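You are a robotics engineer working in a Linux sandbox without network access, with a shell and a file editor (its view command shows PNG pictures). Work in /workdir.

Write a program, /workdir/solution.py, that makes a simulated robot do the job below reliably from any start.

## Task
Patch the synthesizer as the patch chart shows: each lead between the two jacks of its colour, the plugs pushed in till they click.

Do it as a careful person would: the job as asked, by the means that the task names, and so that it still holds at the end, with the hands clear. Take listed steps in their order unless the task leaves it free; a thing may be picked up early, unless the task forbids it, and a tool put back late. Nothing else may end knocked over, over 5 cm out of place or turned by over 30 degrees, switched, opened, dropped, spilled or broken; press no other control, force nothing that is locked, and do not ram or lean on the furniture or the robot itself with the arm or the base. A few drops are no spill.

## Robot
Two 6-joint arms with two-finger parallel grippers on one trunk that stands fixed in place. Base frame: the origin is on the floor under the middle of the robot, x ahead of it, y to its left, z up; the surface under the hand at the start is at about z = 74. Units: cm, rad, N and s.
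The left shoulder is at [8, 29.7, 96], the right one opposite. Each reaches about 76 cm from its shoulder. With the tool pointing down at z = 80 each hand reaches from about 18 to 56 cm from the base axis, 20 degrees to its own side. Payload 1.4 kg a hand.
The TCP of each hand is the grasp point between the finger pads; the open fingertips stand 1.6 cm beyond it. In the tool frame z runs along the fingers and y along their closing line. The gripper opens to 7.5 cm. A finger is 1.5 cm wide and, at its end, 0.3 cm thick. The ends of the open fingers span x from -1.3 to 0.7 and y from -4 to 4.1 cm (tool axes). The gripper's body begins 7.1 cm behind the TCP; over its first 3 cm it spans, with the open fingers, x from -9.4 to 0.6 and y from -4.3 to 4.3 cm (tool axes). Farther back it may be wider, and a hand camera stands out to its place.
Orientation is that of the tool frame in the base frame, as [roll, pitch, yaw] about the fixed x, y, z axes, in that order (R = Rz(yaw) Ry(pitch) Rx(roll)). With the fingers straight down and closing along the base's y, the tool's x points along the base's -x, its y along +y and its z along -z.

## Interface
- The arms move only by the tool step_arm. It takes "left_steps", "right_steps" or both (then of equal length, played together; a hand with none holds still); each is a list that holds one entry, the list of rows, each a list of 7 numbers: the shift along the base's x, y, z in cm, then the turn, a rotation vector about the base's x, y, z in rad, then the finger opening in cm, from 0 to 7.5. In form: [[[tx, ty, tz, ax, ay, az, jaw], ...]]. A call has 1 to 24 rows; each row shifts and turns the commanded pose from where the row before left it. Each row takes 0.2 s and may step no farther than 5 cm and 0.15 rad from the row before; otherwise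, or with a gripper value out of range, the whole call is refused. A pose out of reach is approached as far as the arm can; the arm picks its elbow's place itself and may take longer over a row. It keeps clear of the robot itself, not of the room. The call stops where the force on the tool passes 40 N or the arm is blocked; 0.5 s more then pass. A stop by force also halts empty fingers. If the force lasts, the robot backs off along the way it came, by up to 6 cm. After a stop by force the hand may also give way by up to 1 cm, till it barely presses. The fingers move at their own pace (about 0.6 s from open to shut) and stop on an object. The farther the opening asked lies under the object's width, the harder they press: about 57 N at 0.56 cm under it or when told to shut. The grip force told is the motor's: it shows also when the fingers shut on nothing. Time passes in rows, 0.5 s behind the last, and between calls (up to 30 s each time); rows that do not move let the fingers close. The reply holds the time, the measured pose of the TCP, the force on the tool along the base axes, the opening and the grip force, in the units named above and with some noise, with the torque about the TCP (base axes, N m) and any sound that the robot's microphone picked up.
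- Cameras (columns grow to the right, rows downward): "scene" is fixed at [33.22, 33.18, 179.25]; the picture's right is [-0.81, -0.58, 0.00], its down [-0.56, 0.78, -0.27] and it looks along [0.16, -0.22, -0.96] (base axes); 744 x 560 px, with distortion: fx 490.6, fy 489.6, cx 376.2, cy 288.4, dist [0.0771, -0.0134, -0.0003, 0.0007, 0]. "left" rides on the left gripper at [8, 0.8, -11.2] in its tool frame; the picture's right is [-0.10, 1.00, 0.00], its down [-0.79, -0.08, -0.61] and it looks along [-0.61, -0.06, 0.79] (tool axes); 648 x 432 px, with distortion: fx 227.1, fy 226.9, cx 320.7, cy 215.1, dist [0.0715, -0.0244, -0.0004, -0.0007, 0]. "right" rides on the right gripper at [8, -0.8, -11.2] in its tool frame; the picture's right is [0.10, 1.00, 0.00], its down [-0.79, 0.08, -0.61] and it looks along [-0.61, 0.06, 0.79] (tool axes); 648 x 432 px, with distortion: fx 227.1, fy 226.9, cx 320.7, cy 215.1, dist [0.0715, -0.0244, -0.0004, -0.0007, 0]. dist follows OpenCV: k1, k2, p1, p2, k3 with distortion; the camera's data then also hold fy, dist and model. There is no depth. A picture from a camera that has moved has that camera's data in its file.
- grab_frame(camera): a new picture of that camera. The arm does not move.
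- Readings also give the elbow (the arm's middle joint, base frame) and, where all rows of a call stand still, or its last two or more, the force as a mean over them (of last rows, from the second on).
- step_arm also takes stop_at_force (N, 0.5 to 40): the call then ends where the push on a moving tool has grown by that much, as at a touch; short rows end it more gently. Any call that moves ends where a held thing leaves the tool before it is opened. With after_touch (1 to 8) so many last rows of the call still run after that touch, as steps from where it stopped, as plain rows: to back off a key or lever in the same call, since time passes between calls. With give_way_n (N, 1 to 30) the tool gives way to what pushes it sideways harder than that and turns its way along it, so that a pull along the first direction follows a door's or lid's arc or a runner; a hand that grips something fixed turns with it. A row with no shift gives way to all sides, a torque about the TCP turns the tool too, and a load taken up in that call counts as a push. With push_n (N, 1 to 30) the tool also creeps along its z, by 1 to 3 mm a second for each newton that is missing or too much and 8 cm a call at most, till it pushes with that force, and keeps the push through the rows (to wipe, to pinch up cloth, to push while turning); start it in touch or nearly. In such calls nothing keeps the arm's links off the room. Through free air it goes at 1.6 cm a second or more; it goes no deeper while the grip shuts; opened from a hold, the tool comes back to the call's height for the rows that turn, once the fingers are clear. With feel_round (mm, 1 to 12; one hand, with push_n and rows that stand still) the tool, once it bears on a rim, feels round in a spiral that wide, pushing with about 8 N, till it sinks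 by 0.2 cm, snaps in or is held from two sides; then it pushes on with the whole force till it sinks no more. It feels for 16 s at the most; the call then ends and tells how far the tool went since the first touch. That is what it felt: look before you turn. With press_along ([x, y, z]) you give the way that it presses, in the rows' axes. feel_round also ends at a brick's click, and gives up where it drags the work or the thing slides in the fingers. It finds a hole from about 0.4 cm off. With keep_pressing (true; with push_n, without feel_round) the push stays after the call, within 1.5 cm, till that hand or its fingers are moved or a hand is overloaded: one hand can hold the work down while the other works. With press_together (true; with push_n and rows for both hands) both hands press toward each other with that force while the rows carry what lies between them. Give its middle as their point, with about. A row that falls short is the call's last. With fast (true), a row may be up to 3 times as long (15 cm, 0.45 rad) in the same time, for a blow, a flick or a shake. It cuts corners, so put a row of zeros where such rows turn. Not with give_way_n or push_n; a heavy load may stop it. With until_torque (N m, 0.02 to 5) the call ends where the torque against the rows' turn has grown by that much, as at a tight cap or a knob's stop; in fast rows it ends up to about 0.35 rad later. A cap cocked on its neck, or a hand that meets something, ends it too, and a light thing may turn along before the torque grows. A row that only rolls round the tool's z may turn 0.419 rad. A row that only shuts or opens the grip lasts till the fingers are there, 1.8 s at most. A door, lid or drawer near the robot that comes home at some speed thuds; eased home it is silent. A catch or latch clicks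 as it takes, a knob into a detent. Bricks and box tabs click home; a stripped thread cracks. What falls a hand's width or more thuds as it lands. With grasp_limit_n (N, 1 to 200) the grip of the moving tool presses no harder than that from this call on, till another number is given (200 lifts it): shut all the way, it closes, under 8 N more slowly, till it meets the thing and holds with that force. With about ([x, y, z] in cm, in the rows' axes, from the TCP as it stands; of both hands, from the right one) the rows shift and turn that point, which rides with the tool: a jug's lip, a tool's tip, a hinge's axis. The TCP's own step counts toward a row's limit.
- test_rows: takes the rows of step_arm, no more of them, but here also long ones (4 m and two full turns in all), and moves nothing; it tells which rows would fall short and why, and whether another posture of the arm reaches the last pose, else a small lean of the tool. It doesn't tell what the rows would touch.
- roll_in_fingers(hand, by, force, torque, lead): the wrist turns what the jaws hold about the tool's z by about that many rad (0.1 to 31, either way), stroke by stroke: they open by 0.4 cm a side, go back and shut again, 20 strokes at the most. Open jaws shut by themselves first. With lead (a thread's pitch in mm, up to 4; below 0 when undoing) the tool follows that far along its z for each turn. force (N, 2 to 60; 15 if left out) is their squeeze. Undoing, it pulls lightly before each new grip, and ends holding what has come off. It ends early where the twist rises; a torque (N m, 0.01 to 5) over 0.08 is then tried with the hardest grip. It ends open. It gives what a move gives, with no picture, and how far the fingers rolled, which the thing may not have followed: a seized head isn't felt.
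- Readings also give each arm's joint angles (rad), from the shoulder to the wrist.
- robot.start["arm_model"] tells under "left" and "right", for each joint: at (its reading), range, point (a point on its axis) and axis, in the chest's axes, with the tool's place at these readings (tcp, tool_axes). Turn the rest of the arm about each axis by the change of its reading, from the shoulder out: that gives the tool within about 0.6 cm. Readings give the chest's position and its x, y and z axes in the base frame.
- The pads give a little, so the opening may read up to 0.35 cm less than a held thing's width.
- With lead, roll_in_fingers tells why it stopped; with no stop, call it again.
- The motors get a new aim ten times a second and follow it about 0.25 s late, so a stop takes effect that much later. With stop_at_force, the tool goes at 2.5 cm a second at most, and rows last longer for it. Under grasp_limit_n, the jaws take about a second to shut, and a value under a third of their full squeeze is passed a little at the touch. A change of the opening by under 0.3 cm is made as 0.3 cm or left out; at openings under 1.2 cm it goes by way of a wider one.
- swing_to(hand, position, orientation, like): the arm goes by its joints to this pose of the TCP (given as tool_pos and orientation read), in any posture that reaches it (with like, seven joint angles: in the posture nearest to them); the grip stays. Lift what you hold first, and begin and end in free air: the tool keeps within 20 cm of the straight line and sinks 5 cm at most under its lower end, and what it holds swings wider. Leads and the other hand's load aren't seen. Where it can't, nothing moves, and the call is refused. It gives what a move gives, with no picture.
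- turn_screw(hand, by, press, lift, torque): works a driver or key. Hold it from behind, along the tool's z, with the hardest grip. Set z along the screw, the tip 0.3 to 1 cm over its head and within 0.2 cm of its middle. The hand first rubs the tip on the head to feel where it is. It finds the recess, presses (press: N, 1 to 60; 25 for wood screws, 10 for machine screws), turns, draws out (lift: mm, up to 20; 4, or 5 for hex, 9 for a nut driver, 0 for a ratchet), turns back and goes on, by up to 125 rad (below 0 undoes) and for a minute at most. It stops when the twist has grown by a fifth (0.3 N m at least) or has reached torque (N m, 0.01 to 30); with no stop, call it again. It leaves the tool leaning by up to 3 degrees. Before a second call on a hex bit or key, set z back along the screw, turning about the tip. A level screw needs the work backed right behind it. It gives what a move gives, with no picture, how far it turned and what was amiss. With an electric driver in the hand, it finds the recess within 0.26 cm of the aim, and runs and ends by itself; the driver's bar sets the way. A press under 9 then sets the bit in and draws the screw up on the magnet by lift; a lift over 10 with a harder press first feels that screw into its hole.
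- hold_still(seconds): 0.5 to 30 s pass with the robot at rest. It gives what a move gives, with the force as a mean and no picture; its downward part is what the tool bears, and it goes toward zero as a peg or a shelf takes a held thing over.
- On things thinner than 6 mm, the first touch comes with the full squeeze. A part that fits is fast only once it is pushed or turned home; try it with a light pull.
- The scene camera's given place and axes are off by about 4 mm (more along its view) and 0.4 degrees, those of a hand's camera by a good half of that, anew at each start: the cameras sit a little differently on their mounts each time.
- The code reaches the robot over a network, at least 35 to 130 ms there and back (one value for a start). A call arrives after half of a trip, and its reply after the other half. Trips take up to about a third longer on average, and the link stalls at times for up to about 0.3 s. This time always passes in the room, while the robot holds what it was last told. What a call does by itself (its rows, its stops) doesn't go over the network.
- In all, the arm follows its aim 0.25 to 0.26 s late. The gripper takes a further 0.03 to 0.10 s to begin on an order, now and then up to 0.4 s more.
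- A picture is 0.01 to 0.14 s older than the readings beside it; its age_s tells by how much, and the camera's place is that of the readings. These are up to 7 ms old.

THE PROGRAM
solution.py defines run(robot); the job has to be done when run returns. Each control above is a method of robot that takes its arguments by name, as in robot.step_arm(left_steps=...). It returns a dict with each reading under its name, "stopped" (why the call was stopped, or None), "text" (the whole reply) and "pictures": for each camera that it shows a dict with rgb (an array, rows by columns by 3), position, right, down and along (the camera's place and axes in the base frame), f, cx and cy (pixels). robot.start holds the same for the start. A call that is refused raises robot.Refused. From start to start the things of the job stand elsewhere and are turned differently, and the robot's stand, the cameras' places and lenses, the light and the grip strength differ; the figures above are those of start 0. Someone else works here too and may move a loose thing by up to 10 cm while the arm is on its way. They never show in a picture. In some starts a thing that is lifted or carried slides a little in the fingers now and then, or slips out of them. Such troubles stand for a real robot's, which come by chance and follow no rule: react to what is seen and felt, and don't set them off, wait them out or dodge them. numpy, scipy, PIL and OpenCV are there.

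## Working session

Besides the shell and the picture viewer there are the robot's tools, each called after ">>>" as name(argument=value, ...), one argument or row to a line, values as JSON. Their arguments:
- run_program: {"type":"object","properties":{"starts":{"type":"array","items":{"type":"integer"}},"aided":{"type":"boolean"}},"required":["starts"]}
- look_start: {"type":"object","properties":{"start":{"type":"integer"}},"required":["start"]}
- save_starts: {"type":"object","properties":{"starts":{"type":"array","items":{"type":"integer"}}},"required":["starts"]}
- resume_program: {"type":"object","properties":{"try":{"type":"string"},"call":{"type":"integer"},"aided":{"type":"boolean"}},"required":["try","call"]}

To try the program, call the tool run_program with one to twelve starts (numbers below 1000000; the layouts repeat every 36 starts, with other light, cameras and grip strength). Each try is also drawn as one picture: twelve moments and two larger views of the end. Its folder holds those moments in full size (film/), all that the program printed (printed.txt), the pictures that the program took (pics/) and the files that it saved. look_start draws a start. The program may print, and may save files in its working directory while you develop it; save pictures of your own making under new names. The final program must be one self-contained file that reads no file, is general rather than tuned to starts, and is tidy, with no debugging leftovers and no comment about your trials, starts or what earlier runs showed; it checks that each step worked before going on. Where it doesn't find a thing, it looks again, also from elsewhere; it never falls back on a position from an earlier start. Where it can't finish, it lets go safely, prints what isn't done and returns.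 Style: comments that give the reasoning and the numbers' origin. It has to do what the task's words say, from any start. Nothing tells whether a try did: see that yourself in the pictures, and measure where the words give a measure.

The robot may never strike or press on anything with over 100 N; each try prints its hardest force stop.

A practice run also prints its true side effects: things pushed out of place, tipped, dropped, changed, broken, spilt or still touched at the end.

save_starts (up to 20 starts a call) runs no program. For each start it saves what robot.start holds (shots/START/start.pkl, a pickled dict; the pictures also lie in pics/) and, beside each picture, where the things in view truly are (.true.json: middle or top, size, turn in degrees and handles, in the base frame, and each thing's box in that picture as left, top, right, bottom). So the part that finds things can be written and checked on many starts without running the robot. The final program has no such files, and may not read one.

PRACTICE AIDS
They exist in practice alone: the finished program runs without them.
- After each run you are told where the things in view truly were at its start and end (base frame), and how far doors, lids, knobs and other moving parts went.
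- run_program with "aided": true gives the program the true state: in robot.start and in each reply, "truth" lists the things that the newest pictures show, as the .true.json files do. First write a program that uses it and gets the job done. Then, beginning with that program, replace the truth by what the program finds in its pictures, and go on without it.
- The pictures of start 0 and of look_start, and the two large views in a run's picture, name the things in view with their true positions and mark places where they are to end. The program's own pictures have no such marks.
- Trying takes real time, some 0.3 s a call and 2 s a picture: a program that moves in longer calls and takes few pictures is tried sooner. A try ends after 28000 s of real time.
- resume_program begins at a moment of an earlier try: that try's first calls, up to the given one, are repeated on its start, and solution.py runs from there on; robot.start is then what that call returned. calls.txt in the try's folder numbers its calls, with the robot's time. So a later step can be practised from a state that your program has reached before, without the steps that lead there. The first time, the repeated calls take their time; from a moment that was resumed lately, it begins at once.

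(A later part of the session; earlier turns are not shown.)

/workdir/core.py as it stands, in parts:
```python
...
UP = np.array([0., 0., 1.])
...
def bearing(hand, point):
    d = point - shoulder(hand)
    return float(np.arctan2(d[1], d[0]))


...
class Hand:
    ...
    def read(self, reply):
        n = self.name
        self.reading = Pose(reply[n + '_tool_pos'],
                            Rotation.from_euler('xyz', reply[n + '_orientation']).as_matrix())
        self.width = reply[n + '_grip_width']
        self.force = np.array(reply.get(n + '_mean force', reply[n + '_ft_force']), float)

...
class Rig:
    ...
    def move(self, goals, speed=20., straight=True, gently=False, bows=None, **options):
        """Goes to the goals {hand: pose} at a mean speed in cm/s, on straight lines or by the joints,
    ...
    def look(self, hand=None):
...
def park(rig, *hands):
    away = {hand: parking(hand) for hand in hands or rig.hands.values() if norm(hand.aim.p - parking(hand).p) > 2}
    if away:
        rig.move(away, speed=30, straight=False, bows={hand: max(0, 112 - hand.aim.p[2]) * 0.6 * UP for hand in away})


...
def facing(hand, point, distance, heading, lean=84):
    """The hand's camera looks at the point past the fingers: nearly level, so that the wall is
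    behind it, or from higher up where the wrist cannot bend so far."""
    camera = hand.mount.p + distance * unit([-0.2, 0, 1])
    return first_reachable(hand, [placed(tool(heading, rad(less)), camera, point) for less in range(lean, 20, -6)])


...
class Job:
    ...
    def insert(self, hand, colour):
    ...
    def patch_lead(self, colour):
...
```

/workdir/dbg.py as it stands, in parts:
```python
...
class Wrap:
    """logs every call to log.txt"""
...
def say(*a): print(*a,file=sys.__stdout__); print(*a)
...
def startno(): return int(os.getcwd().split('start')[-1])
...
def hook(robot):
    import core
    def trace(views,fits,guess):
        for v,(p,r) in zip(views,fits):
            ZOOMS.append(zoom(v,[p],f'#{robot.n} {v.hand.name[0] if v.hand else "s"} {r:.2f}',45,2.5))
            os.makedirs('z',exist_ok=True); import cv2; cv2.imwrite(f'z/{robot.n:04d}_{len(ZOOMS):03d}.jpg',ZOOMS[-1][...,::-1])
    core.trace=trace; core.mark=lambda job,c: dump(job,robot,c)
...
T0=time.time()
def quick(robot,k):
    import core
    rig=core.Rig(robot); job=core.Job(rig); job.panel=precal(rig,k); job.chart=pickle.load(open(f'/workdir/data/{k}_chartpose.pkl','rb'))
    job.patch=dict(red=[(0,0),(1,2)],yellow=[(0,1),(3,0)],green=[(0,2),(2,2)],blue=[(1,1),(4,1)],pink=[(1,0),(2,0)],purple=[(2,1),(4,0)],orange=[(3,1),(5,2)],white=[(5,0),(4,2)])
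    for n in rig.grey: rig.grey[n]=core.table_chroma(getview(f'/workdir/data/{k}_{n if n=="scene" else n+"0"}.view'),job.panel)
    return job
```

>>> run_program(
  starts=[0,1,2,3,4,5,6,7,8,9,10,11],
)

```text
start 0: the program crashed; ended at 0 s after 0 calls; force stops 0; side effects: none; picture: runs/027_start0/film.png
truly, at the start (base frame, cm): red patch lead middle [48.6, -35.2, 74.3]; red plug middle [45.8, -26.0, 74.7], turned -27.0 degrees; red plug middle [49.9, -25.7, 74.7], turned -56.0 degrees; yellow patch lead middle [42.4, 32.2, 74.3]; yellow plug middle [38.0, 23.0, 74.7], turned -39.0 degrees; yellow plug middle [42.0, 22.0, 74.7], turned -95.0 degrees; green patch lead middle [67.8, -30.3, 74.3]; green plug middle [63.2, -21.3, 74.7], turned -14.0 degrees; green plug middle [67.3, -20.2, 74.7], turned -57.0 degrees; blue patch lead middle [27.7, 27.2, 74.3]; blue plug middle [26.3, 17.2, 74.7], turned -74.0 degrees; blue plug middle [30.5, 17.5, 74.7], turned -17.0 degrees; pink patch lead middle [39.9, -32.1, 74.3]; pink plug middle [37.7, -22.1, 74.7], turned -26.0 degrees; pink plug middle [41.9, -22.1, 74.7], turned -30.0 degrees; purple patch lead middle [48.9, 34.4, 74.3]
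truly, at the end (base frame, cm): red patch lead middle [48.6, -35.2, 74.3]; red plug middle [45.8, -26.0, 74.7], turned -27.0 degrees; red plug middle [49.9, -25.7, 74.7], turned -56.0 degrees; yellow patch lead middle [42.4, 32.2, 74.3]; yellow plug middle [38.0, 23.0, 74.7], turned -39.0 degrees; yellow plug middle [42.0, 22.0, 74.7], turned -95.0 degrees; green patch lead middle [67.8, -30.3, 74.3]; green plug middle [63.2, -21.3, 74.7], turned -14.0 degrees; green plug middle [67.3, -20.2, 74.7], turned -57.0 degrees; blue patch lead middle [27.7, 27.2, 74.3]; blue plug middle [26.3, 17.2, 74.7], turned -74.0 degrees; blue plug middle [30.5, 17.5, 74.7], turned -17.0 degrees; pink patch lead middle [39.9, -32.1, 74.3]; pink plug middle [37.7, -22.1, 74.7], turned -26.0 degrees; pink plug middle [41.9, -22.1, 74.7], turned -30.0 degrees; purple patch lead middle [48.9, 34.4, 74.3]
Traceback (most recent call last):
  File "solution.py", line 22, in run
    for c in (NEAR_FIRST if k%2 else FAR_FIRST): job.patch_lead(c)
                                                 ~~~~~~~~~~~~~~^^^
  File "/workdir/core.py", line 1634, in patch_lead
    mark(self, colour)
    ~~~~^^^^^^^^^^^^^^
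  File "solution.py", line 12, in check
    mark(job,c)
    ~~~~^^^^^^^
  File "/workdir/dbg.py", line 72, in <lambda>
    core.trace=trace; core.mark=lambda job,c: dump(job,robot,c)
                                              ~~~~^^^^^^^^^^^^^
  File "/workdir/dbg.py", line 75, in dump
    os.makedirs('st',exist_ok=True); save((robot.n,job),f'st/{robot.n}.pkl'); job.rig.robot=r; print('STATE',name,robot.n,[(h.name,h.hold) for h in job.hands],'t',robot.t,'real',round(time.time()-T0))
                                     ~~~~^^^^^^^^^^^^^^^^^^^^^^^^^^^^^^^^^^^
  File "/workdir/dbg.py", line 23, in save
    def save(obj,name): pickle.dump(obj,open(name,'wb'))
                        ~~~~~~~~~~~^^^^^^^^^^^^^^^^^^^^^
AttributeError: Can't get local object 'run.<locals>.un'

start 1: the program crashed; ended at 0 s after 0 calls; force stops 0; side effects: none; picture: runs/027_start1/film.png
truly, at the start (base frame, cm): red patch lead middle [43.4, -50.8, 74.4]; red plug middle [42.9, -41.2, 74.7], turned -57.0 degrees; red plug middle [47.1, -41.1, 74.7], turned -19.0 degrees; yellow patch lead middle [34.8, 15.8, 74.3]; yellow plug middle [32.2, 5.9, 74.7], turned 2.0 degrees; yellow plug middle [36.5, 5.9, 74.7], turned -171.0 degrees; green patch lead middle [55.6, -51.0, 74.3]; green plug middle [52.6, -41.3, 74.7], turned -24.0 degrees; green plug middle [56.8, -40.9, 74.7], turned -67.0 degrees; blue patch lead middle [31.5, 3.6, 74.3]; blue plug middle [25.4, -4.5, 74.7], turned -82.0 degrees; blue plug middle [29.1, -6.3, 74.7], turned -46.0 degrees; pink patch lead middle [36.9, -50.6, 74.3]; pink plug middle [33.3, -41.1, 74.7], turned -17.0 degrees; pink plug middle [37.4, -40.5, 74.7], turned -18.0 degrees; purple patch lead middle [46.5, 16.5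, 74.3]
truly, at the end (base frame, cm): red patch lead middle [43.4, -50.8, 74.4]; red plug middle [42.9, -41.2, 74.7], turned -57.0 degrees; red plug middle [47.1, -41.1, 74.7], turned -19.0 degrees; yellow patch lead middle [34.8, 15.8, 74.3]; yellow plug middle [32.2, 5.9, 74.7], turned 2.0 degrees; yellow plug middle [36.5, 5.9, 74.7], turned -171.0 degrees; green patch lead middle [55.6, -51.0, 74.3]; green plug middle [52.6, -41.3, 74.7], turned -24.0 degrees; green plug middle [56.8, -40.9, 74.7], turned -67.0 degrees; blue patch lead middle [31.5, 3.6, 74.3]; blue plug middle [25.4, -4.5, 74.7], turned -82.0 degrees; blue plug middle [29.1, -6.3, 74.7], turned -46.0 degrees; pink patch lead middle [36.9, -50.6, 74.3]; pink plug middle [33.3, -41.1, 74.7], turned -17.0 degrees; pink plug middle [37.4, -40.5, 74.7], turned -18.0 degrees; purple patch lead middle [46.5, 16.5, 74.3]
Traceback (most recent call last):
  File "solution.py", line 22, in run
    for c in (NEAR_FIRST if k%2 else FAR_FIRST): job.patch_lead(c)
                                                 ~~~~~~~~~~~~~~^^^
  File "/workdir/core.py", line 1634, in patch_lead
    mark(self, colour)
    ~~~~^^^^^^^^^^^^^^
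  File "solution.py", line 12, in check
    mark(job,c)
    ~~~~^^^^^^^
  File "/workdir/dbg.py", line 72, in <lambda>
    core.trace=trace; core.mark=lambda job,c: dump(job,robot,c)
                                              ~~~~^^^^^^^^^^^^^
  File "/workdir/dbg.py", line 75, in dump
    os.makedirs('st',exist_ok=True); save((robot.n,job),f'st/{robot.n}.pkl'); job.rig.robot=r; print('STATE',name,robot.n,[(h.name,h.hold) for h in job.hands],'t',robot.t,'real',round(time.time()-T0))
                                     ~~~~^^^^^^^^^^^^^^^^^^^^^^^^^^^^^^^^^^^
  File "/workdir/dbg.py", line 23, in save
    def save(obj,name): pickle.dump(obj,open(name,'wb'))
                        ~~~~~~~~~~~^^^^^^^^^^^^^^^^^^^^^
AttributeError: Can't get local object 'run.<locals>.un'

start 2: the program crashed; ended at 0 s after 0 calls; force stops 0; side effects: none; picture: runs/027_start2/film.png
truly, at the start (base frame, cm): red patch lead middle [47.5, -32.6, 74.3]; red plug middle [45.0, -22.8, 74.7], turned -121.0 degrees; red plug middle [49.2, -22.6, 74.7], turned -22.0 degrees; yellow patch lead middle [38.9, 29.7, 74.3]; yellow plug middle [37.0, 19.7, 74.7], turned -23.0 degrees; yellow plug middle [41.2, 19.8, 74.7], turned -79.0 degrees; green patch lead middle [55.4, -31.0, 74.3]; green plug middle [53.0, -21.1, 74.7], turned -28.0 degrees; green plug middle [57.2, -20.9, 74.7], turned -71.0 degrees; blue patch lead middle [28.4, 32.6, 74.3]; blue plug middle [26.3, 22.7, 74.7], turned -78.0 degrees; blue plug middle [30.5, 22.7, 74.7], turned -21.0 degrees; pink patch lead middle [37.2, -32.0, 74.3]; pink plug middle [36.7, -21.9, 74.7], turned -38.0 degrees; pink plug middle [40.9, -22.6, 74.7], turned -33.0 degrees; purple patch lead middle [48.6,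 31.5, 74.3]
truly, at the end (base frame, cm): red patch lead middle [47.5, -32.6, 74.3]; red plug middle [45.0, -22.8, 74.7], turned -121.0 degrees; red plug middle [49.2, -22.6, 74.7], turned -22.0 degrees; yellow patch lead middle [38.9, 29.7, 74.3]; yellow plug middle [37.0, 19.7, 74.7], turned -23.0 degrees; yellow plug middle [41.2, 19.8, 74.7], turned -79.0 degrees; green patch lead middle [55.4, -31.0, 74.3]; green plug middle [53.0, -21.1, 74.7], turned -28.0 degrees; green plug middle [57.2, -20.9, 74.7], turned -71.0 degrees; blue patch lead middle [28.4, 32.6, 74.3]; blue plug middle [26.3, 22.7, 74.7], turned -78.0 degrees; blue plug middle [30.5, 22.7, 74.7], turned -21.0 degrees; pink patch lead middle [37.2, -32.0, 74.3]; pink plug middle [36.7, -21.9, 74.7], turned -38.0 degrees; pink plug middle [40.9, -22.6, 74.7], turned -33.0 degrees; purple patch lead middle [48.6, 31.5, 74.3]
Traceback (most recent call last):
  File "solution.py", line 22, in run
    for c in (NEAR_FIRST if k%2 else FAR_FIRST): job.patch_lead(c)
                                                 ~~~~~~~~~~~~~~^^^
  File "/workdir/core.py", line 1634, in patch_lead
    mark(self, colour)
    ~~~~^^^^^^^^^^^^^^
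  File "solution.py", line 12, in check
    mark(job,c)
    ~~~~^^^^^^^
  File "/workdir/dbg.py", line 72, in <lambda>
    core.trace=trace; core.mark=lambda job,c: dump(job,robot,c)
                                              ~~~~^^^^^^^^^^^^^
  File "/workdir/dbg.py", line 75, in dump
    os.makedirs('st',exist_ok=True); save((robot.n,job),f'st/{robot.n}.pkl'); job.rig.robot=r; print('STATE',name,robot.n,[(h.name,h.hold) for h in job.hands],'t',robot.t,'real',round(time.time()-T0))
                                     ~~~~^^^^^^^^^^^^^^^^^^^^^^^^^^^^^^^^^^^
  File "/workdir/dbg.py", line 23, in save
    def save(obj,name): pickle.dump(obj,open(name,'wb'))
                        ~~~~~~~~~~~^^^^^^^^^^^^^^^^^^^^^
AttributeError: Can't get local object 'run.<locals>.un'

start 3: the program crashed; ended at 0 s after 0 calls; force stops 0; side effects: none; picture: runs/027_start3/film.png
truly, at the start (base frame, cm): red patch lead middle [50.2, -32.3, 74.4]; red plug middle [47.8, -22.2, 74.7], turned -175.0 degrees; red plug middle [51.6, -22.5, 74.7], turned 177.0 degrees; yellow patch lead middle [40.2, 33.7, 74.3]; yellow plug middle [38.9, 23.6, 74.7], turned -21.0 degrees; yellow plug middle [43.0, 23.9, 74.7], turned -76.0 degrees; green patch lead middle [55.4, -32.4, 74.6]; green plug middle [56.3, -22.5, 74.7], turned 164.0 degrees; green plug middle [60.3, -23.2, 74.7], turned 164.0 degrees; blue patch lead middle [33.4, 27.5, 74.3]; blue plug middle [31.0, 17.6, 74.7], turned -80.0 degrees; blue plug middle [35.2, 17.5, 74.7], turned -23.0 degrees; pink patch lead middle [40.9, -32.3, 74.3]; pink plug middle [38.4, -22.5, 74.7], turned -28.0 degrees; pink plug middle [42.6, -22.3, 74.7], turned -23.0 degrees; purple patch lead middle [50.4,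 35.0, 74.3]
truly, at the end (base frame, cm): red patch lead middle [50.2, -32.3, 74.4]; red plug middle [47.8, -22.2, 74.7], turned -175.0 degrees; red plug middle [51.6, -22.5, 74.7], turned 177.0 degrees; yellow patch lead middle [40.2, 33.7, 74.3]; yellow plug middle [38.9, 23.6, 74.7], turned -21.0 degrees; yellow plug middle [43.0, 23.9, 74.7], turned -76.0 degrees; green patch lead middle [55.4, -32.4, 74.6]; green plug middle [56.3, -22.5, 74.7], turned 164.0 degrees; green plug middle [60.3, -23.2, 74.7], turned 164.0 degrees; blue patch lead middle [33.4, 27.5, 74.3]; blue plug middle [31.0, 17.6, 74.7], turned -80.0 degrees; blue plug middle [35.2, 17.5, 74.7], turned -23.0 degrees; pink patch lead middle [40.9, -32.3, 74.3]; pink plug middle [38.4, -22.5, 74.7], turned -28.0 degrees; pink plug middle [42.6, -22.3, 74.7], turned -23.0 degrees; purple patch lead middle [50.4, 35.0, 74.3]
Traceback (most recent call last):
  File "solution.py", line 22, in run
    for c in (NEAR_FIRST if k%2 else FAR_FIRST): job.patch_lead(c)
                                                 ~~~~~~~~~~~~~~^^^
  File "/workdir/core.py", line 1634, in patch_lead
    mark(self, colour)
    ~~~~^^^^^^^^^^^^^^
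  File "solution.py", line 12, in check
    mark(job,c)
    ~~~~^^^^^^^
  File "/workdir/dbg.py", line 72, in <lambda>
    core.trace=trace; core.mark=lambda job,c: dump(job,robot,c)
                                              ~~~~^^^^^^^^^^^^^
  File "/workdir/dbg.py", line 75, in dump
    os.makedirs('st',exist_ok=True); save((robot.n,job),f'st/{robot.n}.pkl'); job.rig.robot=r; print('STATE',name,robot.n,[(h.name,h.hold) for h in job.hands],'t',robot.t,'real',round(time.time()-T0))
                                     ~~~~^^^^^^^^^^^^^^^^^^^^^^^^^^^^^^^^^^^
  File "/workdir/dbg.py", line 23, in save
    def save(obj,name): pickle.dump(obj,open(name,'wb'))
                        ~~~~~~~~~~~^^^^^^^^^^^^^^^^^^^^^
AttributeError: Can't get local object 'run.<locals>.un'

start 4: the program crashed; ended at 0 s after 0 calls; force stops 0; side effects: none; picture: runs/027_start4/film.png
truly, at the start (base frame, cm): red patch lead middle [48.6, -41.9, 75.1]; red plug middle [48.2, -32.0, 74.7], turned 10.0 degrees; red plug middle [51.9, -33.1, 74.7], turned -24.0 degrees; yellow patch lead middle [41.2, 27.4, 74.3]; yellow plug middle [38.3, 17.6, 74.7], turned -30.0 degrees; yellow plug middle [42.5, 17.2, 74.7], turned -85.0 degrees; green patch lead middle [66.1, -29.5, 74.3]; green plug middle [62.3, -20.0, 74.7], turned -19.0 degrees; green plug middle [66.4, -19.3, 74.7], turned -62.0 degrees; blue patch lead middle [30.0, 24.1, 74.3]; blue plug middle [29.1, 14.0, 74.7], turned -72.0 degrees; blue plug middle [33.3, 14.5, 74.7], turned -15.0 degrees; pink patch lead middle [40.8, -38.2, 74.3]; pink plug middle [37.6, -28.5, 74.7], turned -114.0 degrees; pink plug middle [41.9, -28.2, 74.7], turned -16.0 degrees; purple patch lead middle [50.5, 27.2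, 74.3]
truly, at the end (base frame, cm): red patch lead middle [48.6, -41.9, 75.1]; red plug middle [48.2, -32.0, 74.7], turned 10.0 degrees; red plug middle [51.9, -33.1, 74.7], turned -24.0 degrees; yellow patch lead middle [41.2, 27.4, 74.3]; yellow plug middle [38.3, 17.6, 74.7], turned -30.0 degrees; yellow plug middle [42.5, 17.2, 74.7], turned -85.0 degrees; green patch lead middle [66.1, -29.5, 74.3]; green plug middle [62.3, -20.0, 74.7], turned -19.0 degrees; green plug middle [66.4, -19.3, 74.7], turned -62.0 degrees; blue patch lead middle [30.0, 24.1, 74.3]; blue plug middle [29.1, 14.0, 74.7], turned -72.0 degrees; blue plug middle [33.3, 14.5, 74.7], turned -15.0 degrees; pink patch lead middle [40.8, -38.2, 74.3]; pink plug middle [37.6, -28.5, 74.7], turned -114.0 degrees; pink plug middle [41.9, -28.2, 74.7], turned -16.0 degrees; purple patch lead middle [50.5, 27.2, 74.3]
Traceback (most recent call last):
  File "solution.py", line 22, in run
    for c in (NEAR_FIRST if k%2 else FAR_FIRST): job.patch_lead(c)
                                                 ~~~~~~~~~~~~~~^^^
  File "/workdir/core.py", line 1634, in patch_lead
    mark(self, colour)
    ~~~~^^^^^^^^^^^^^^
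  File "solution.py", line 12, in check
    mark(job,c)
    ~~~~^^^^^^^
  File "/workdir/dbg.py", line 72, in <lambda>
    core.trace=trace; core.mark=lambda job,c: dump(job,robot,c)
                                              ~~~~^^^^^^^^^^^^^
  File "/workdir/dbg.py", line 75, in dump
    os.makedirs('st',exist_ok=True); save((robot.n,job),f'st/{robot.n}.pkl'); job.rig.robot=r; print('STATE',name,robot.n,[(h.name,h.hold) for h in job.hands],'t',robot.t,'real',round(time.time()-T0))
                                     ~~~~^^^^^^^^^^^^^^^^^^^^^^^^^^^^^^^^^^^
  File "/workdir/dbg.py", line 23, in save
    def save(obj,name): pickle.dump(obj,open(name,'wb'))
                        ~~~~~~~~~~~^^^^^^^^^^^^^^^^^^^^^
AttributeError: Can't get local object 'run.<locals>.un'

start 5: the program crashed; ended at 0 s after 0 calls; force stops 0; side effects: none; picture: runs/027_start5/film.png
truly, at the start (base frame, cm): red patch lead middle [54.0, -30.5, 74.3]; red plug middle [51.3, -21.6, 74.7], turned -15.0 degrees; red plug middle [55.5, -21.0, 74.7], turned -13.0 degrees; yellow patch lead middle [40.4, 23.9, 74.3]; yellow plug middle [34.3, 15.7, 74.7], turned -64.0 degrees; yellow plug middle [38.2, 13.9, 74.7], turned -160.0 degrees; green patch lead middle [65.5, -26.3, 74.3]; green plug middle [66.9, -16.3, 74.7], turned -49.0 degrees; green plug middle [70.9, -17.7, 74.7], turned -92.0 degrees; blue patch lead middle [32.6, 40.8, 74.3]; blue plug middle [34.8, 30.9, 74.7], turned -36.0 degrees; blue plug middle [38.6, 32.6, 74.7], turned 2.0 degrees; pink patch lead middle [44.1, -31.0, 74.3]; pink plug middle [42.9, -21.0, 74.7], turned -46.0 degrees; pink plug middle [46.9, -22.0, 74.7], turned -161.0 degrees; purple patch lead middle [47.2, 38.3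, 74.3]
truly, at the end (base frame, cm): red patch lead middle [54.0, -30.5, 74.3]; red plug middle [51.3, -21.6, 74.7], turned -15.0 degrees; red plug middle [55.5, -21.0, 74.7], turned -13.0 degrees; yellow patch lead middle [40.4, 23.9, 74.3]; yellow plug middle [34.3, 15.7, 74.7], turned -64.0 degrees; yellow plug middle [38.2, 13.9, 74.7], turned -160.0 degrees; green patch lead middle [65.5, -26.3, 74.3]; green plug middle [66.9, -16.3, 74.7], turned -49.0 degrees; green plug middle [70.9, -17.7, 74.7], turned -92.0 degrees; blue patch lead middle [32.6, 40.8, 74.3]; blue plug middle [34.8, 30.9, 74.7], turned -36.0 degrees; blue plug middle [38.6, 32.6, 74.7], turned 2.0 degrees; pink patch lead middle [44.1, -31.0, 74.3]; pink plug middle [42.9, -21.0, 74.7], turned -46.0 degrees; pink plug middle [46.9, -22.0, 74.7], turned -161.0 degrees; purple patch lead middle [47.2, 38.3, 74.3]
Traceback (most recent call last):
  File "solution.py", line 22, in run
    for c in (NEAR_FIRST if k%2 else FAR_FIRST): job.patch_lead(c)
                                                 ~~~~~~~~~~~~~~^^^
  File "/workdir/core.py", line 1634, in patch_lead
    mark(self, colour)
    ~~~~^^^^^^^^^^^^^^
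  File "solution.py", line 12, in check
    mark(job,c)
    ~~~~^^^^^^^
  File "/workdir/dbg.py", line 72, in <lambda>
    core.trace=trace; core.mark=lambda job,c: dump(job,robot,c)
                                              ~~~~^^^^^^^^^^^^^
  File "/workdir/dbg.py", line 75, in dump
    os.makedirs('st',exist_ok=True); save((robot.n,job),f'st/{robot.n}.pkl'); job.rig.robot=r; print('STATE',name,robot.n,[(h.name,h.hold) for h in job.hands],'t',robot.t,'real',round(time.time()-T0))
                                     ~~~~^^^^^^^^^^^^^^^^^^^^^^^^^^^^^^^^^^^
  File "/workdir/dbg.py", line 23, in save
    def save(obj,name): pickle.dump(obj,open(name,'wb'))
                        ~~~~~~~~~~~^^^^^^^^^^^^^^^^^^^^^
AttributeError: Can't get local object 'run.<locals>.un'

start 6: the program crashed; ended at 0 s after 0 calls; force stops 0; side effects: none; picture: runs/027_start6/film.png
truly, at the start (base frame, cm): red patch lead middle [49.0, -34.6, 74.3]; red plug middle [46.6, -25.2, 74.7], turned -16.0 degrees; red plug middle [50.8, -24.8, 74.7], turned -14.0 degrees; yellow patch lead middle [39.7, 35.4, 74.3]; yellow plug middle [38.5, 25.3, 74.7], turned -23.0 degrees; yellow plug middle [42.7, 25.7, 74.7], turned -67.0 degrees; green patch lead middle [56.2, -33.1, 74.3]; green plug middle [55.5, -23.0, 74.7], turned -35.0 degrees; green plug middle [59.7, -23.5, 74.7], turned -79.0 degrees; blue patch lead middle [31.2, 34.5, 74.3]; blue plug middle [29.5, 24.5, 74.7], turned -77.0 degrees; blue plug middle [33.7, 24.6, 74.7], turned -20.0 degrees; pink patch lead middle [39.1, -36.1, 74.3]; pink plug middle [36.5, -26.6, 74.7], turned -22.0 degrees; pink plug middle [40.6, -26.7, 74.7], turned -140.0 degrees; purple patch lead middle [49.2,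 32.0, 74.3]
truly, at the end (base frame, cm): red patch lead middle [49.0, -34.6, 74.3]; red plug middle [46.6, -25.2, 74.7], turned -16.0 degrees; red plug middle [50.8, -24.8, 74.7], turned -14.0 degrees; yellow patch lead middle [39.7, 35.4, 74.3]; yellow plug middle [38.5, 25.3, 74.7], turned -23.0 degrees; yellow plug middle [42.7, 25.7, 74.7], turned -67.0 degrees; green patch lead middle [56.2, -33.1, 74.3]; green plug middle [55.5, -23.0, 74.7], turned -35.0 degrees; green plug middle [59.7, -23.5, 74.7], turned -79.0 degrees; blue patch lead middle [31.2, 34.5, 74.3]; blue plug middle [29.5, 24.5, 74.7], turned -77.0 degrees; blue plug middle [33.7, 24.6, 74.7], turned -20.0 degrees; pink patch lead middle [39.1, -36.1, 74.3]; pink plug middle [36.5, -26.6, 74.7], turned -22.0 degrees; pink plug middle [40.6, -26.7, 74.7], turned -140.0 degrees; purple patch lead middle [49.2, 32.0, 74.3]
Traceback (most recent call last):
  File "solution.py", line 22, in run
    for c in (NEAR_FIRST if k%2 else FAR_FIRST): job.patch_lead(c)
                                                 ~~~~~~~~~~~~~~^^^
  File "/workdir/core.py", line 1634, in patch_lead
    mark(self, colour)
    ~~~~^^^^^^^^^^^^^^
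  File "solution.py", line 12, in check
    mark(job,c)
    ~~~~^^^^^^^
  File "/workdir/dbg.py", line 72, in <lambda>
    core.trace=trace; core.mark=lambda job,c: dump(job,robot,c)
                                              ~~~~^^^^^^^^^^^^^
  File "/workdir/dbg.py", line 75, in dump
    os.makedirs('st',exist_ok=True); save((robot.n,job),f'st/{robot.n}.pkl'); job.rig.robot=r; print('STATE',name,robot.n,[(h.name,h.hold) for h in job.hands],'t',robot.t,'real',round(time.time()-T0))
                                     ~~~~^^^^^^^^^^^^^^^^^^^^^^^^^^^^^^^^^^^
  File "/workdir/dbg.py", line 23, in save
    def save(obj,name): pickle.dump(obj,open(name,'wb'))
                        ~~~~~~~~~~~^^^^^^^^^^^^^^^^^^^^^
AttributeError: Can't get local object 'run.<locals>.un'

start 7: the program crashed; ended at 0 s after 0 calls; force stops 0; side effects: none; picture: runs/027_start7/film.png
truly, at the start (base frame, cm): red patch lead middle [44.2, -35.7, 74.3]; red plug middle [41.5, -27.0, 74.7], turned -13.0 degrees; red plug middle [45.7, -26.3, 74.7], turned -9.0 degrees; yellow patch lead middle [31.7, 29.6, 74.3]; yellow plug middle [32.0, 19.4, 74.7], turned -10.0 degrees; yellow plug middle [36.1, 20.4, 74.7], turned -76.0 degrees; green patch lead middle [58.8, -24.1, 74.3]; green plug middle [57.9, -14.0, 74.7], turned -36.0 degrees; green plug middle [62.1, -14.5, 74.7], turned -79.0 degrees; blue patch lead middle [36.4, 40.7, 74.3]; blue plug middle [34.7, 30.8, 74.7], turned -159.0 degrees; blue plug middle [38.8, 30.9, 74.7], turned -4.0 degrees; pink patch lead middle [33.9, -34.1, 74.3]; pink plug middle [32.7, -24.0, 74.7], turned -35.0 degrees; pink plug middle [36.9, -24.4, 74.7], turned -30.0 degrees; purple patch lead middle [46.9, 28.6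, 74.3]
truly, at the end (base frame, cm): red patch lead middle [44.2, -35.7, 74.3]; red plug middle [41.5, -27.0, 74.7], turned -13.0 degrees; red plug middle [45.7, -26.3, 74.7], turned -9.0 degrees; yellow patch lead middle [31.7, 29.6, 74.3]; yellow plug middle [32.0, 19.4, 74.7], turned -10.0 degrees; yellow plug middle [36.1, 20.4, 74.7], turned -76.0 degrees; green patch lead middle [58.8, -24.1, 74.3]; green plug middle [57.9, -14.0, 74.7], turned -36.0 degrees; green plug middle [62.1, -14.5, 74.7], turned -79.0 degrees; blue patch lead middle [36.4, 40.7, 74.3]; blue plug middle [34.7, 30.8, 74.7], turned -159.0 degrees; blue plug middle [38.8, 30.9, 74.7], turned -4.0 degrees; pink patch lead middle [33.9, -34.1, 74.3]; pink plug middle [32.7, -24.0, 74.7], turned -35.0 degrees; pink plug middle [36.9, -24.4, 74.7], turned -30.0 degrees; purple patch lead middle [46.9, 28.6, 74.3]
Traceback (most recent call last):
  File "solution.py", line 22, in run
    for c in (NEAR_FIRST if k%2 else FAR_FIRST): job.patch_lead(c)
                                                 ~~~~~~~~~~~~~~^^^
  File "/workdir/core.py", line 1634, in patch_lead
    mark(self, colour)
    ~~~~^^^^^^^^^^^^^^
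  File "solution.py", line 12, in check
    mark(job,c)
    ~~~~^^^^^^^
  File "/workdir/dbg.py", line 72, in <lambda>
    core.trace=trace; core.mark=lambda job,c: dump(job,robot,c)
                                              ~~~~^^^^^^^^^^^^^
  File "/workdir/dbg.py", line 75, in dump
    os.makedirs('st',exist_ok=True); save((robot.n,job),f'st/{robot.n}.pkl'); job.rig.robot=r; print('STATE',name,robot.n,[(h.name,h.hold) for h in job.hands],'t',robot.t,'real',round(time.time()-T0))
                                     ~~~~^^^^^^^^^^^^^^^^^^^^^^^^^^^^^^^^^^^
  File "/workdir/dbg.py", line 23, in save
    def save(obj,name): pickle.dump(obj,open(name,'wb'))
                        ~~~~~~~~~~~^^^^^^^^^^^^^^^^^^^^^
AttributeError: Can't get local object 'run.<locals>.un'

start 8: the program crashed; ended at 0 s after 0 calls; force stops 0; side effects: none; picture: runs/027_start8/film.png
truly, at the start (base frame, cm): red patch lead middle [47.8, -37.8, 74.3]; red plug middle [47.1, -27.6, 74.7], turned -129.0 degrees; red plug middle [51.2, -28.2, 74.7], turned -33.0 degrees; yellow patch lead middle [38.7, 29.1, 74.3]; yellow plug middle [38.3, 19.0, 74.7], turned -15.0 degrees; yellow plug middle [42.4, 19.7, 74.7], turned -71.0 degrees; green patch lead middle [60.7, -37.4, 74.3]; green plug middle [59.1, -27.3, 74.7], turned -32.0 degrees; green plug middle [63.3, -27.5, 74.7], turned -75.0 degrees; blue patch lead middle [30.0, 29.6, 74.3]; blue plug middle [26.7, 20.0, 74.7], turned -85.0 degrees; blue plug middle [30.9, 19.5, 74.7], turned -28.0 degrees; pink patch lead middle [41.7, -38.4, 74.3]; pink plug middle [37.8, -29.0, 74.7], turned -17.0 degrees; pink plug middle [42.0, -28.2, 74.7], turned -20.0 degrees; purple patch lead middle [48.1,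 30.3, 74.3]
truly, at the end (base frame, cm): red patch lead middle [47.8, -37.8, 74.3]; red plug middle [47.1, -27.6, 74.7], turned -129.0 degrees; red plug middle [51.2, -28.2, 74.7], turned -33.0 degrees; yellow patch lead middle [38.7, 29.1, 74.3]; yellow plug middle [38.3, 19.0, 74.7], turned -15.0 degrees; yellow plug middle [42.4, 19.7, 74.7], turned -71.0 degrees; green patch lead middle [60.7, -37.4, 74.3]; green plug middle [59.1, -27.3, 74.7], turned -32.0 degrees; green plug middle [63.3, -27.5, 74.7], turned -75.0 degrees; blue patch lead middle [30.0, 29.6, 74.3]; blue plug middle [26.7, 20.0, 74.7], turned -85.0 degrees; blue plug middle [30.9, 19.5, 74.7], turned -28.0 degrees; pink patch lead middle [41.7, -38.4, 74.3]; pink plug middle [37.8, -29.0, 74.7], turned -17.0 degrees; pink plug middle [42.0, -28.2, 74.7], turned -20.0 degrees; purple patch lead middle [48.1, 30.3, 74.3]
Traceback (most recent call last):
  File "solution.py", line 22, in run
    for c in (NEAR_FIRST if k%2 else FAR_FIRST): job.patch_lead(c)
                                                 ~~~~~~~~~~~~~~^^^
  File "/workdir/core.py", line 1634, in patch_lead
    mark(self, colour)
    ~~~~^^^^^^^^^^^^^^
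  File "solution.py", line 12, in check
    mark(job,c)
    ~~~~^^^^^^^
  File "/workdir/dbg.py", line 72, in <lambda>
    core.trace=trace; core.mark=lambda job,c: dump(job,robot,c)
                                              ~~~~^^^^^^^^^^^^^
  File "/workdir/dbg.py", line 75, in dump
    os.makedirs('st',exist_ok=True); save((robot.n,job),f'st/{robot.n}.pkl'); job.rig.robot=r; print('STATE',name,robot.n,[(h.name,h.hold) for h in job.hands],'t',robot.t,'real',round(time.time()-T0))
                                     ~~~~^^^^^^^^^^^^^^^^^^^^^^^^^^^^^^^^^^^
  File "/workdir/dbg.py", line 23, in save
    def save(obj,name): pickle.dump(obj,open(name,'wb'))
                        ~~~~~~~~~~~^^^^^^^^^^^^^^^^^^^^^
AttributeError: Can't get local object 'run.<locals>.un'

start 9: the program crashed; ended at 0 s after 0 calls; force stops 0; side effects: none; picture: runs/027_start9/film.png
truly, at the start (base frame, cm): red patch lead middle [43.8, -29.4, 74.3]; red plug middle [41.1, -19.8, 74.7], turned -14.0 degrees; red plug middle [45.3, -19.4, 74.7], turned -12.0 degrees; yellow patch lead middle [33.0, 39.3, 74.7]; yellow plug middle [31.2, 29.6, 74.8], turned 0.0 degrees; yellow plug middle [35.1, 29.7, 74.7], turned 16.0 degrees; green patch lead middle [50.9, -25.8, 74.3]; green plug middle [48.6, -15.8, 74.7], turned -27.0 degrees; green plug middle [52.8, -15.8, 74.7], turned -72.0 degrees; blue patch lead middle [22.1, 31.8, 74.3]; blue plug middle [22.7, 21.7, 74.7], turned -63.0 degrees; blue plug middle [26.7, 22.8, 74.7], turned -7.0 degrees; pink patch lead middle [36.2, -27.4, 74.3]; pink plug middle [32.3, -18.0, 74.7], turned -25.0 degrees; pink plug middle [36.4, -17.2, 74.7], turned -15.0 degrees; purple patch lead middle [44.3, 36.5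, 74.3]
truly, at the end (base frame, cm): red patch lead middle [43.8, -29.4, 74.3]; red plug middle [41.1, -19.8, 74.7], turned -14.0 degrees; red plug middle [45.3, -19.4, 74.7], turned -12.0 degrees; yellow patch lead middle [33.0, 39.3, 74.7]; yellow plug middle [31.2, 29.6, 74.8], turned 0.0 degrees; yellow plug middle [35.1, 29.7, 74.7], turned 16.0 degrees; green patch lead middle [50.9, -25.8, 74.3]; green plug middle [48.6, -15.8, 74.7], turned -27.0 degrees; green plug middle [52.8, -15.8, 74.7], turned -72.0 degrees; blue patch lead middle [22.1, 31.8, 74.3]; blue plug middle [22.7, 21.7, 74.7], turned -63.0 degrees; blue plug middle [26.7, 22.8, 74.7], turned -7.0 degrees; pink patch lead middle [36.2, -27.4, 74.3]; pink plug middle [32.3, -18.0, 74.7], turned -25.0 degrees; pink plug middle [36.4, -17.2, 74.7], turned -15.0 degrees; purple patch lead middle [44.3, 36.5, 74.3]
Traceback (most recent call last):
  File "solution.py", line 22, in run
    for c in (NEAR_FIRST if k%2 else FAR_FIRST): job.patch_lead(c)
                                                 ~~~~~~~~~~~~~~^^^
  File "/workdir/core.py", line 1634, in patch_lead
    mark(self, colour)
    ~~~~^^^^^^^^^^^^^^
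  File "solution.py", line 12, in check
    mark(job,c)
    ~~~~^^^^^^^
  File "/workdir/dbg.py", line 72, in <lambda>
    core.trace=trace; core.mark=lambda job,c: dump(job,robot,c)
                                              ~~~~^^^^^^^^^^^^^
  File "/workdir/dbg.py", line 75, in dump
    os.makedirs('st',exist_ok=True); save((robot.n,job),f'st/{robot.n}.pkl'); job.rig.robot=r; print('STATE',name,robot.n,[(h.name,h.hold) for h in job.hands],'t',robot.t,'real',round(time.time()-T0))
                                     ~~~~^^^^^^^^^^^^^^^^^^^^^^^^^^^^^^^^^^^
  File "/workdir/dbg.py", line 23, in save
    def save(obj,name): pickle.dump(obj,open(name,'wb'))
                        ~~~~~~~~~~~^^^^^^^^^^^^^^^^^^^^^
AttributeError: Can't get local object 'run.<locals>.un'

start 10: the program crashed; ended at 0 s after 0 calls; force stops 0; side effects: none; picture: runs/027_start10/film.png
truly, at the start (base frame, cm): red patch lead middle [43.4, -45.1, 74.3]; red plug middle [40.7, -35.6, 74.7], turned -36.0 degrees; red plug middle [44.9, -35.6, 74.7], turned -85.0 degrees; yellow patch lead middle [34.2, 23.5, 74.3]; yellow plug middle [31.7, 13.6, 74.7], turned -27.0 degrees; yellow plug middle [35.9, 13.4, 74.7], turned -83.0 degrees; green patch lead middle [52.3, -47.4, 74.3]; green plug middle [50.2, -37.4, 74.7], turned -30.0 degrees; green plug middle [54.4, -37.4, 74.7], turned -72.0 degrees; blue patch lead middle [25.9, 21.2, 74.3]; blue plug middle [24.0, 11.2, 74.7], turned -77.0 degrees; blue plug middle [28.2, 11.3, 74.7], turned -20.0 degrees; pink patch lead middle [24.4, -32.4, 74.3]; pink plug middle [24.6, -22.2, 74.7], turned -61.0 degrees; pink plug middle [28.7, -23.2, 74.7], turned -47.0 degrees; purple patch lead middle [42.3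, 19.6, 74.3]
truly, at the end (base frame, cm): red patch lead middle [43.4, -45.1, 74.3]; red plug middle [40.7, -35.6, 74.7], turned -36.0 degrees; red plug middle [44.9, -35.6, 74.7], turned -85.0 degrees; yellow patch lead middle [34.2, 23.5, 74.3]; yellow plug middle [31.7, 13.6, 74.7], turned -27.0 degrees; yellow plug middle [35.9, 13.4, 74.7], turned -83.0 degrees; green patch lead middle [52.3, -47.4, 74.3]; green plug middle [50.2, -37.4, 74.7], turned -30.0 degrees; green plug middle [54.4, -37.4, 74.7], turned -72.0 degrees; blue patch lead middle [25.9, 21.2, 74.3]; blue plug middle [24.0, 11.2, 74.7], turned -77.0 degrees; blue plug middle [28.2, 11.3, 74.7], turned -20.0 degrees; pink patch lead middle [24.4, -32.4, 74.3]; pink plug middle [24.6, -22.2, 74.7], turned -61.0 degrees; pink plug middle [28.7, -23.2, 74.7], turned -47.0 degrees; purple patch lead middle [42.3, 19.6, 74.3]
Traceback (most recent call last):
  File "solution.py", line 22, in run
    for c in (NEAR_FIRST if k%2 else FAR_FIRST): job.patch_lead(c)
                                                 ~~~~~~~~~~~~~~^^^
  File "/workdir/core.py", line 1634, in patch_lead
    mark(self, colour)
    ~~~~^^^^^^^^^^^^^^
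  File "solution.py", line 12, in check
    mark(job,c)
    ~~~~^^^^^^^
  File "/workdir/dbg.py", line 72, in <lambda>
    core.trace=trace; core.mark=lambda job,c: dump(job,robot,c)
                                              ~~~~^^^^^^^^^^^^^
  File "/workdir/dbg.py", line 75, in dump
    os.makedirs('st',exist_ok=True); save((robot.n,job),f'st/{robot.n}.pkl'); job.rig.robot=r; print('STATE',name,robot.n,[(h.name,h.hold) for h in job.hands],'t',robot.t,'real',round(time.time()-T0))
                                     ~~~~^^^^^^^^^^^^^^^^^^^^^^^^^^^^^^^^^^^
  File "/workdir/dbg.py", line 23, in save
    def save(obj,name): pickle.dump(obj,open(name,'wb'))
                        ~~~~~~~~~~~^^^^^^^^^^^^^^^^^^^^^
AttributeError: Can't get local object 'run.<locals>.un'

start 11: the program crashed; ended at 0 s after 0 calls; force stops 0; side effects: none; picture: runs/027_start11/film.png
truly, at the start (base frame, cm): red patch lead middle [46.4, -26.3, 74.3]; red plug middle [45.1, -16.2, 74.7], turned -128.0 degrees; red plug middle [49.3, -16.6, 74.7], turned -28.0 degrees; yellow patch lead middle [40.3, 36.5, 74.3]; yellow plug middle [38.1, 26.4, 74.7], turned -88.0 degrees; yellow plug middle [42.4, 26.7, 74.7], turned -20.0 degrees; green patch lead middle [54.7, -26.3, 74.3]; green plug middle [53.6, -16.2, 74.7], turned -35.0 degrees; green plug middle [57.8, -16.6, 74.7], turned -78.0 degrees; blue patch lead middle [32.3, 29.1, 74.3]; blue plug middle [28.5, 19.7, 74.7], turned -89.0 degrees; blue plug middle [32.6, 19.0, 74.7], turned -32.0 degrees; pink patch lead middle [35.4, -15.6, 74.3]; pink plug middle [28.6, -8.0, 74.7], turned 2.0 degrees; pink plug middle [32.2, -5.9, 74.7], turned 6.0 degrees; purple patch lead middle [47.4, 40.1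, 74.3]
truly, at the end (base frame, cm): red patch lead middle [46.4, -26.3, 74.3]; red plug middle [45.1, -16.2, 74.7], turned -128.0 degrees; red plug middle [49.3, -16.6, 74.7], turned -28.0 degrees; yellow patch lead middle [40.3, 36.5, 74.3]; yellow plug middle [38.1, 26.4, 74.7], turned -88.0 degrees; yellow plug middle [42.4, 26.7, 74.7], turned -20.0 degrees; green patch lead middle [54.7, -26.3, 74.3]; green plug middle [53.6, -16.2, 74.7], turned -35.0 degrees; green plug middle [57.8, -16.6, 74.7], turned -78.0 degrees; blue patch lead middle [32.3, 29.1, 74.3]; blue plug middle [28.5, 19.7, 74.7], turned -89.0 degrees; blue plug middle [32.6, 19.0, 74.7], turned -32.0 degrees; pink patch lead middle [35.4, -15.6, 74.3]; pink plug middle [28.6, -8.0, 74.7], turned 2.0 degrees; pink plug middle [32.2, -5.9, 74.7], turned 6.0 degrees; purple patch lead middle [47.4, 40.1, 74.3]
Traceback (most recent call last):
  File "solution.py", line 22, in run
    for c in (NEAR_FIRST if k%2 else FAR_FIRST): job.patch_lead(c)
                                                 ~~~~~~~~~~~~~~^^^
  File "/workdir/core.py", line 1634, in patch_lead
    mark(self, colour)
    ~~~~^^^^^^^^^^^^^^
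  File "solution.py", line 12, in check
    mark(job,c)
    ~~~~^^^^^^^
  File "/workdir/dbg.py", line 72, in <lambda>
    core.trace=trace; core.mark=lambda job,c: dump(job,robot,c)
                                              ~~~~^^^^^^^^^^^^^
  File "/workdir/dbg.py", line 75, in dump
    os.makedirs('st',exist_ok=True); save((robot.n,job),f'st/{robot.n}.pkl'); job.rig.robot=r; print('STATE',name,robot.n,[(h.name,h.hold) for h in job.hands],'t',robot.t,'real',round(time.time()-T0))
                                     ~~~~^^^^^^^^^^^^^^^^^^^^^^^^^^^^^^^^^^^
  File "/workdir/dbg.py", line 23, in save
    def save(obj,name): pickle.dump(obj,open(name,'wb'))
                        ~~~~~~~~~~~^^^^^^^^^^^^^^^^^^^^^
AttributeError: Can't get local object 'run.<locals>.un'
```

```bash
cd /workdir && cat > dev.py <<'E'
import sys,traceback; sys.path.insert(0,'/workdir')
from dbg import *
from core import *
import core
class Stop(Exception): pass
def guarded(robot,body,secs=2500,troubles=2,pops=True,make=None):
    k=startno(); robot=Wrap(robot); hook(robot); job=make(robot) if make else quick(robot,k); rig=job.rig
    mark=core.mark; known=[0]
    def check(job,c):
        mark(job,c)
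        if time.time()-T0>secs: raise Stop('time')
        if job.troubles>troubles: raise Stop('troubles')
        if pops and open('log.txt').read().count("'heard': 'pop")>known[0]: raise Stop('pop')
    core.mark=check
    unplug=Job.unplug
    def un(s,c): unplug(s,c); known[0]+=1
    Job.unplug=un
    try:
        try: body(job,k)
        except (Trouble,Stop) as e: say('gave up',e)
        if not any(h.hold for h in job.hands):
            park(rig); rig.look()
            for h in job.hands:
                rig.move({h:facing(h,job.panel.p+5*UP,30,bearing(h.name,job.panel.p),72)},straight=False); rig.look(h); park(rig)
        else:
            rig.look(); [rig.look(h) for h in job.hands]
    except Exception: print(traceback.format_exc()); say('CRASH',traceback.format_exc()[-200:])
    say('done',robot.t,round(time.time()-T0),len(job.seated))
E
cat > solution.py <<'E'
import sys; sys.path.insert(0,'/workdir')
from dev import *
FAR_FIRST='pink purple yellow white blue red orange green'.split()
NEAR_FIRST='green orange red white blue yellow purple pink'.split()
def body(job,k):
    for c in (NEAR_FIRST if k%2 else FAR_FIRST): job.patch_lead(c)
def run(robot): guarded(robot,body,secs=5)
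E
```

```text
(no output)
```

>>> run_program(
  starts=[0],
)

```text
start 0: the program ran to its end; ended at 16 s after 11 calls; force stops 0; side effects: patch pink plug b is still touched; picture: runs/028_start0/film.png
truly, at the start (base frame, cm): red patch lead middle [48.6, -35.2, 74.3]; red plug middle [45.8, -26.0, 74.7], turned -27.0 degrees; red plug middle [49.9, -25.7, 74.7], turned -56.0 degrees; yellow patch lead middle [42.4, 32.2, 74.3]; yellow plug middle [38.0, 23.0, 74.7], turned -39.0 degrees; yellow plug middle [42.0, 22.0, 74.7], turned -95.0 degrees; green patch lead middle [67.8, -30.3, 74.3]; green plug middle [63.2, -21.3, 74.7], turned -14.0 degrees; green plug middle [67.3, -20.2, 74.7], turned -57.0 degrees; blue patch lead middle [27.7, 27.2, 74.3]; blue plug middle [26.3, 17.2, 74.7], turned -74.0 degrees; blue plug middle [30.5, 17.5, 74.7], turned -17.0 degrees; pink patch lead middle [39.9, -32.1, 74.3]; pink plug middle [37.7, -22.1, 74.7], turned -26.0 degrees; pink plug middle [41.9, -22.1, 74.7], turned -30.0 degrees; purple patch lead middle [48.9, 34.4, 74.3]
truly, at the end (base frame, cm): red patch lead middle [48.6, -35.2, 74.3]; red plug middle [45.8, -26.0, 74.7], turned -27.0 degrees; red plug middle [49.9, -25.7, 74.7], turned -56.0 degrees; yellow patch lead middle [42.4, 32.2, 74.3]; yellow plug middle [38.0, 23.0, 74.7], turned -39.0 degrees; yellow plug middle [42.0, 22.0, 74.7], turned -95.0 degrees; green patch lead middle [67.8, -30.3, 74.3]; green plug middle [63.2, -21.3, 74.7], turned -14.0 degrees; green plug middle [67.3, -20.2, 74.7], turned -57.0 degrees; blue patch lead middle [27.7, 27.2, 74.3]; blue plug middle [26.3, 17.2, 74.7], turned -74.0 degrees; blue plug middle [30.5, 17.5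, 74.7], turned -17.0 degrees; pink patch lead middle [39.9, -31.9, 75.7]; pink plug middle [37.4, -22.1, 74.7], turned -180.0 degrees; pink plug middle [41.7, -22.1, 78.7], turned -6.0 degrees; purple patch lead middle [48.9, 34.4, 74.3]
gave up time
done 15.5 31 0
```

```bash
cd /workdir && sed -i 's/secs=5)/secs=2400)/' solution.py
```

```text
(no output)
```

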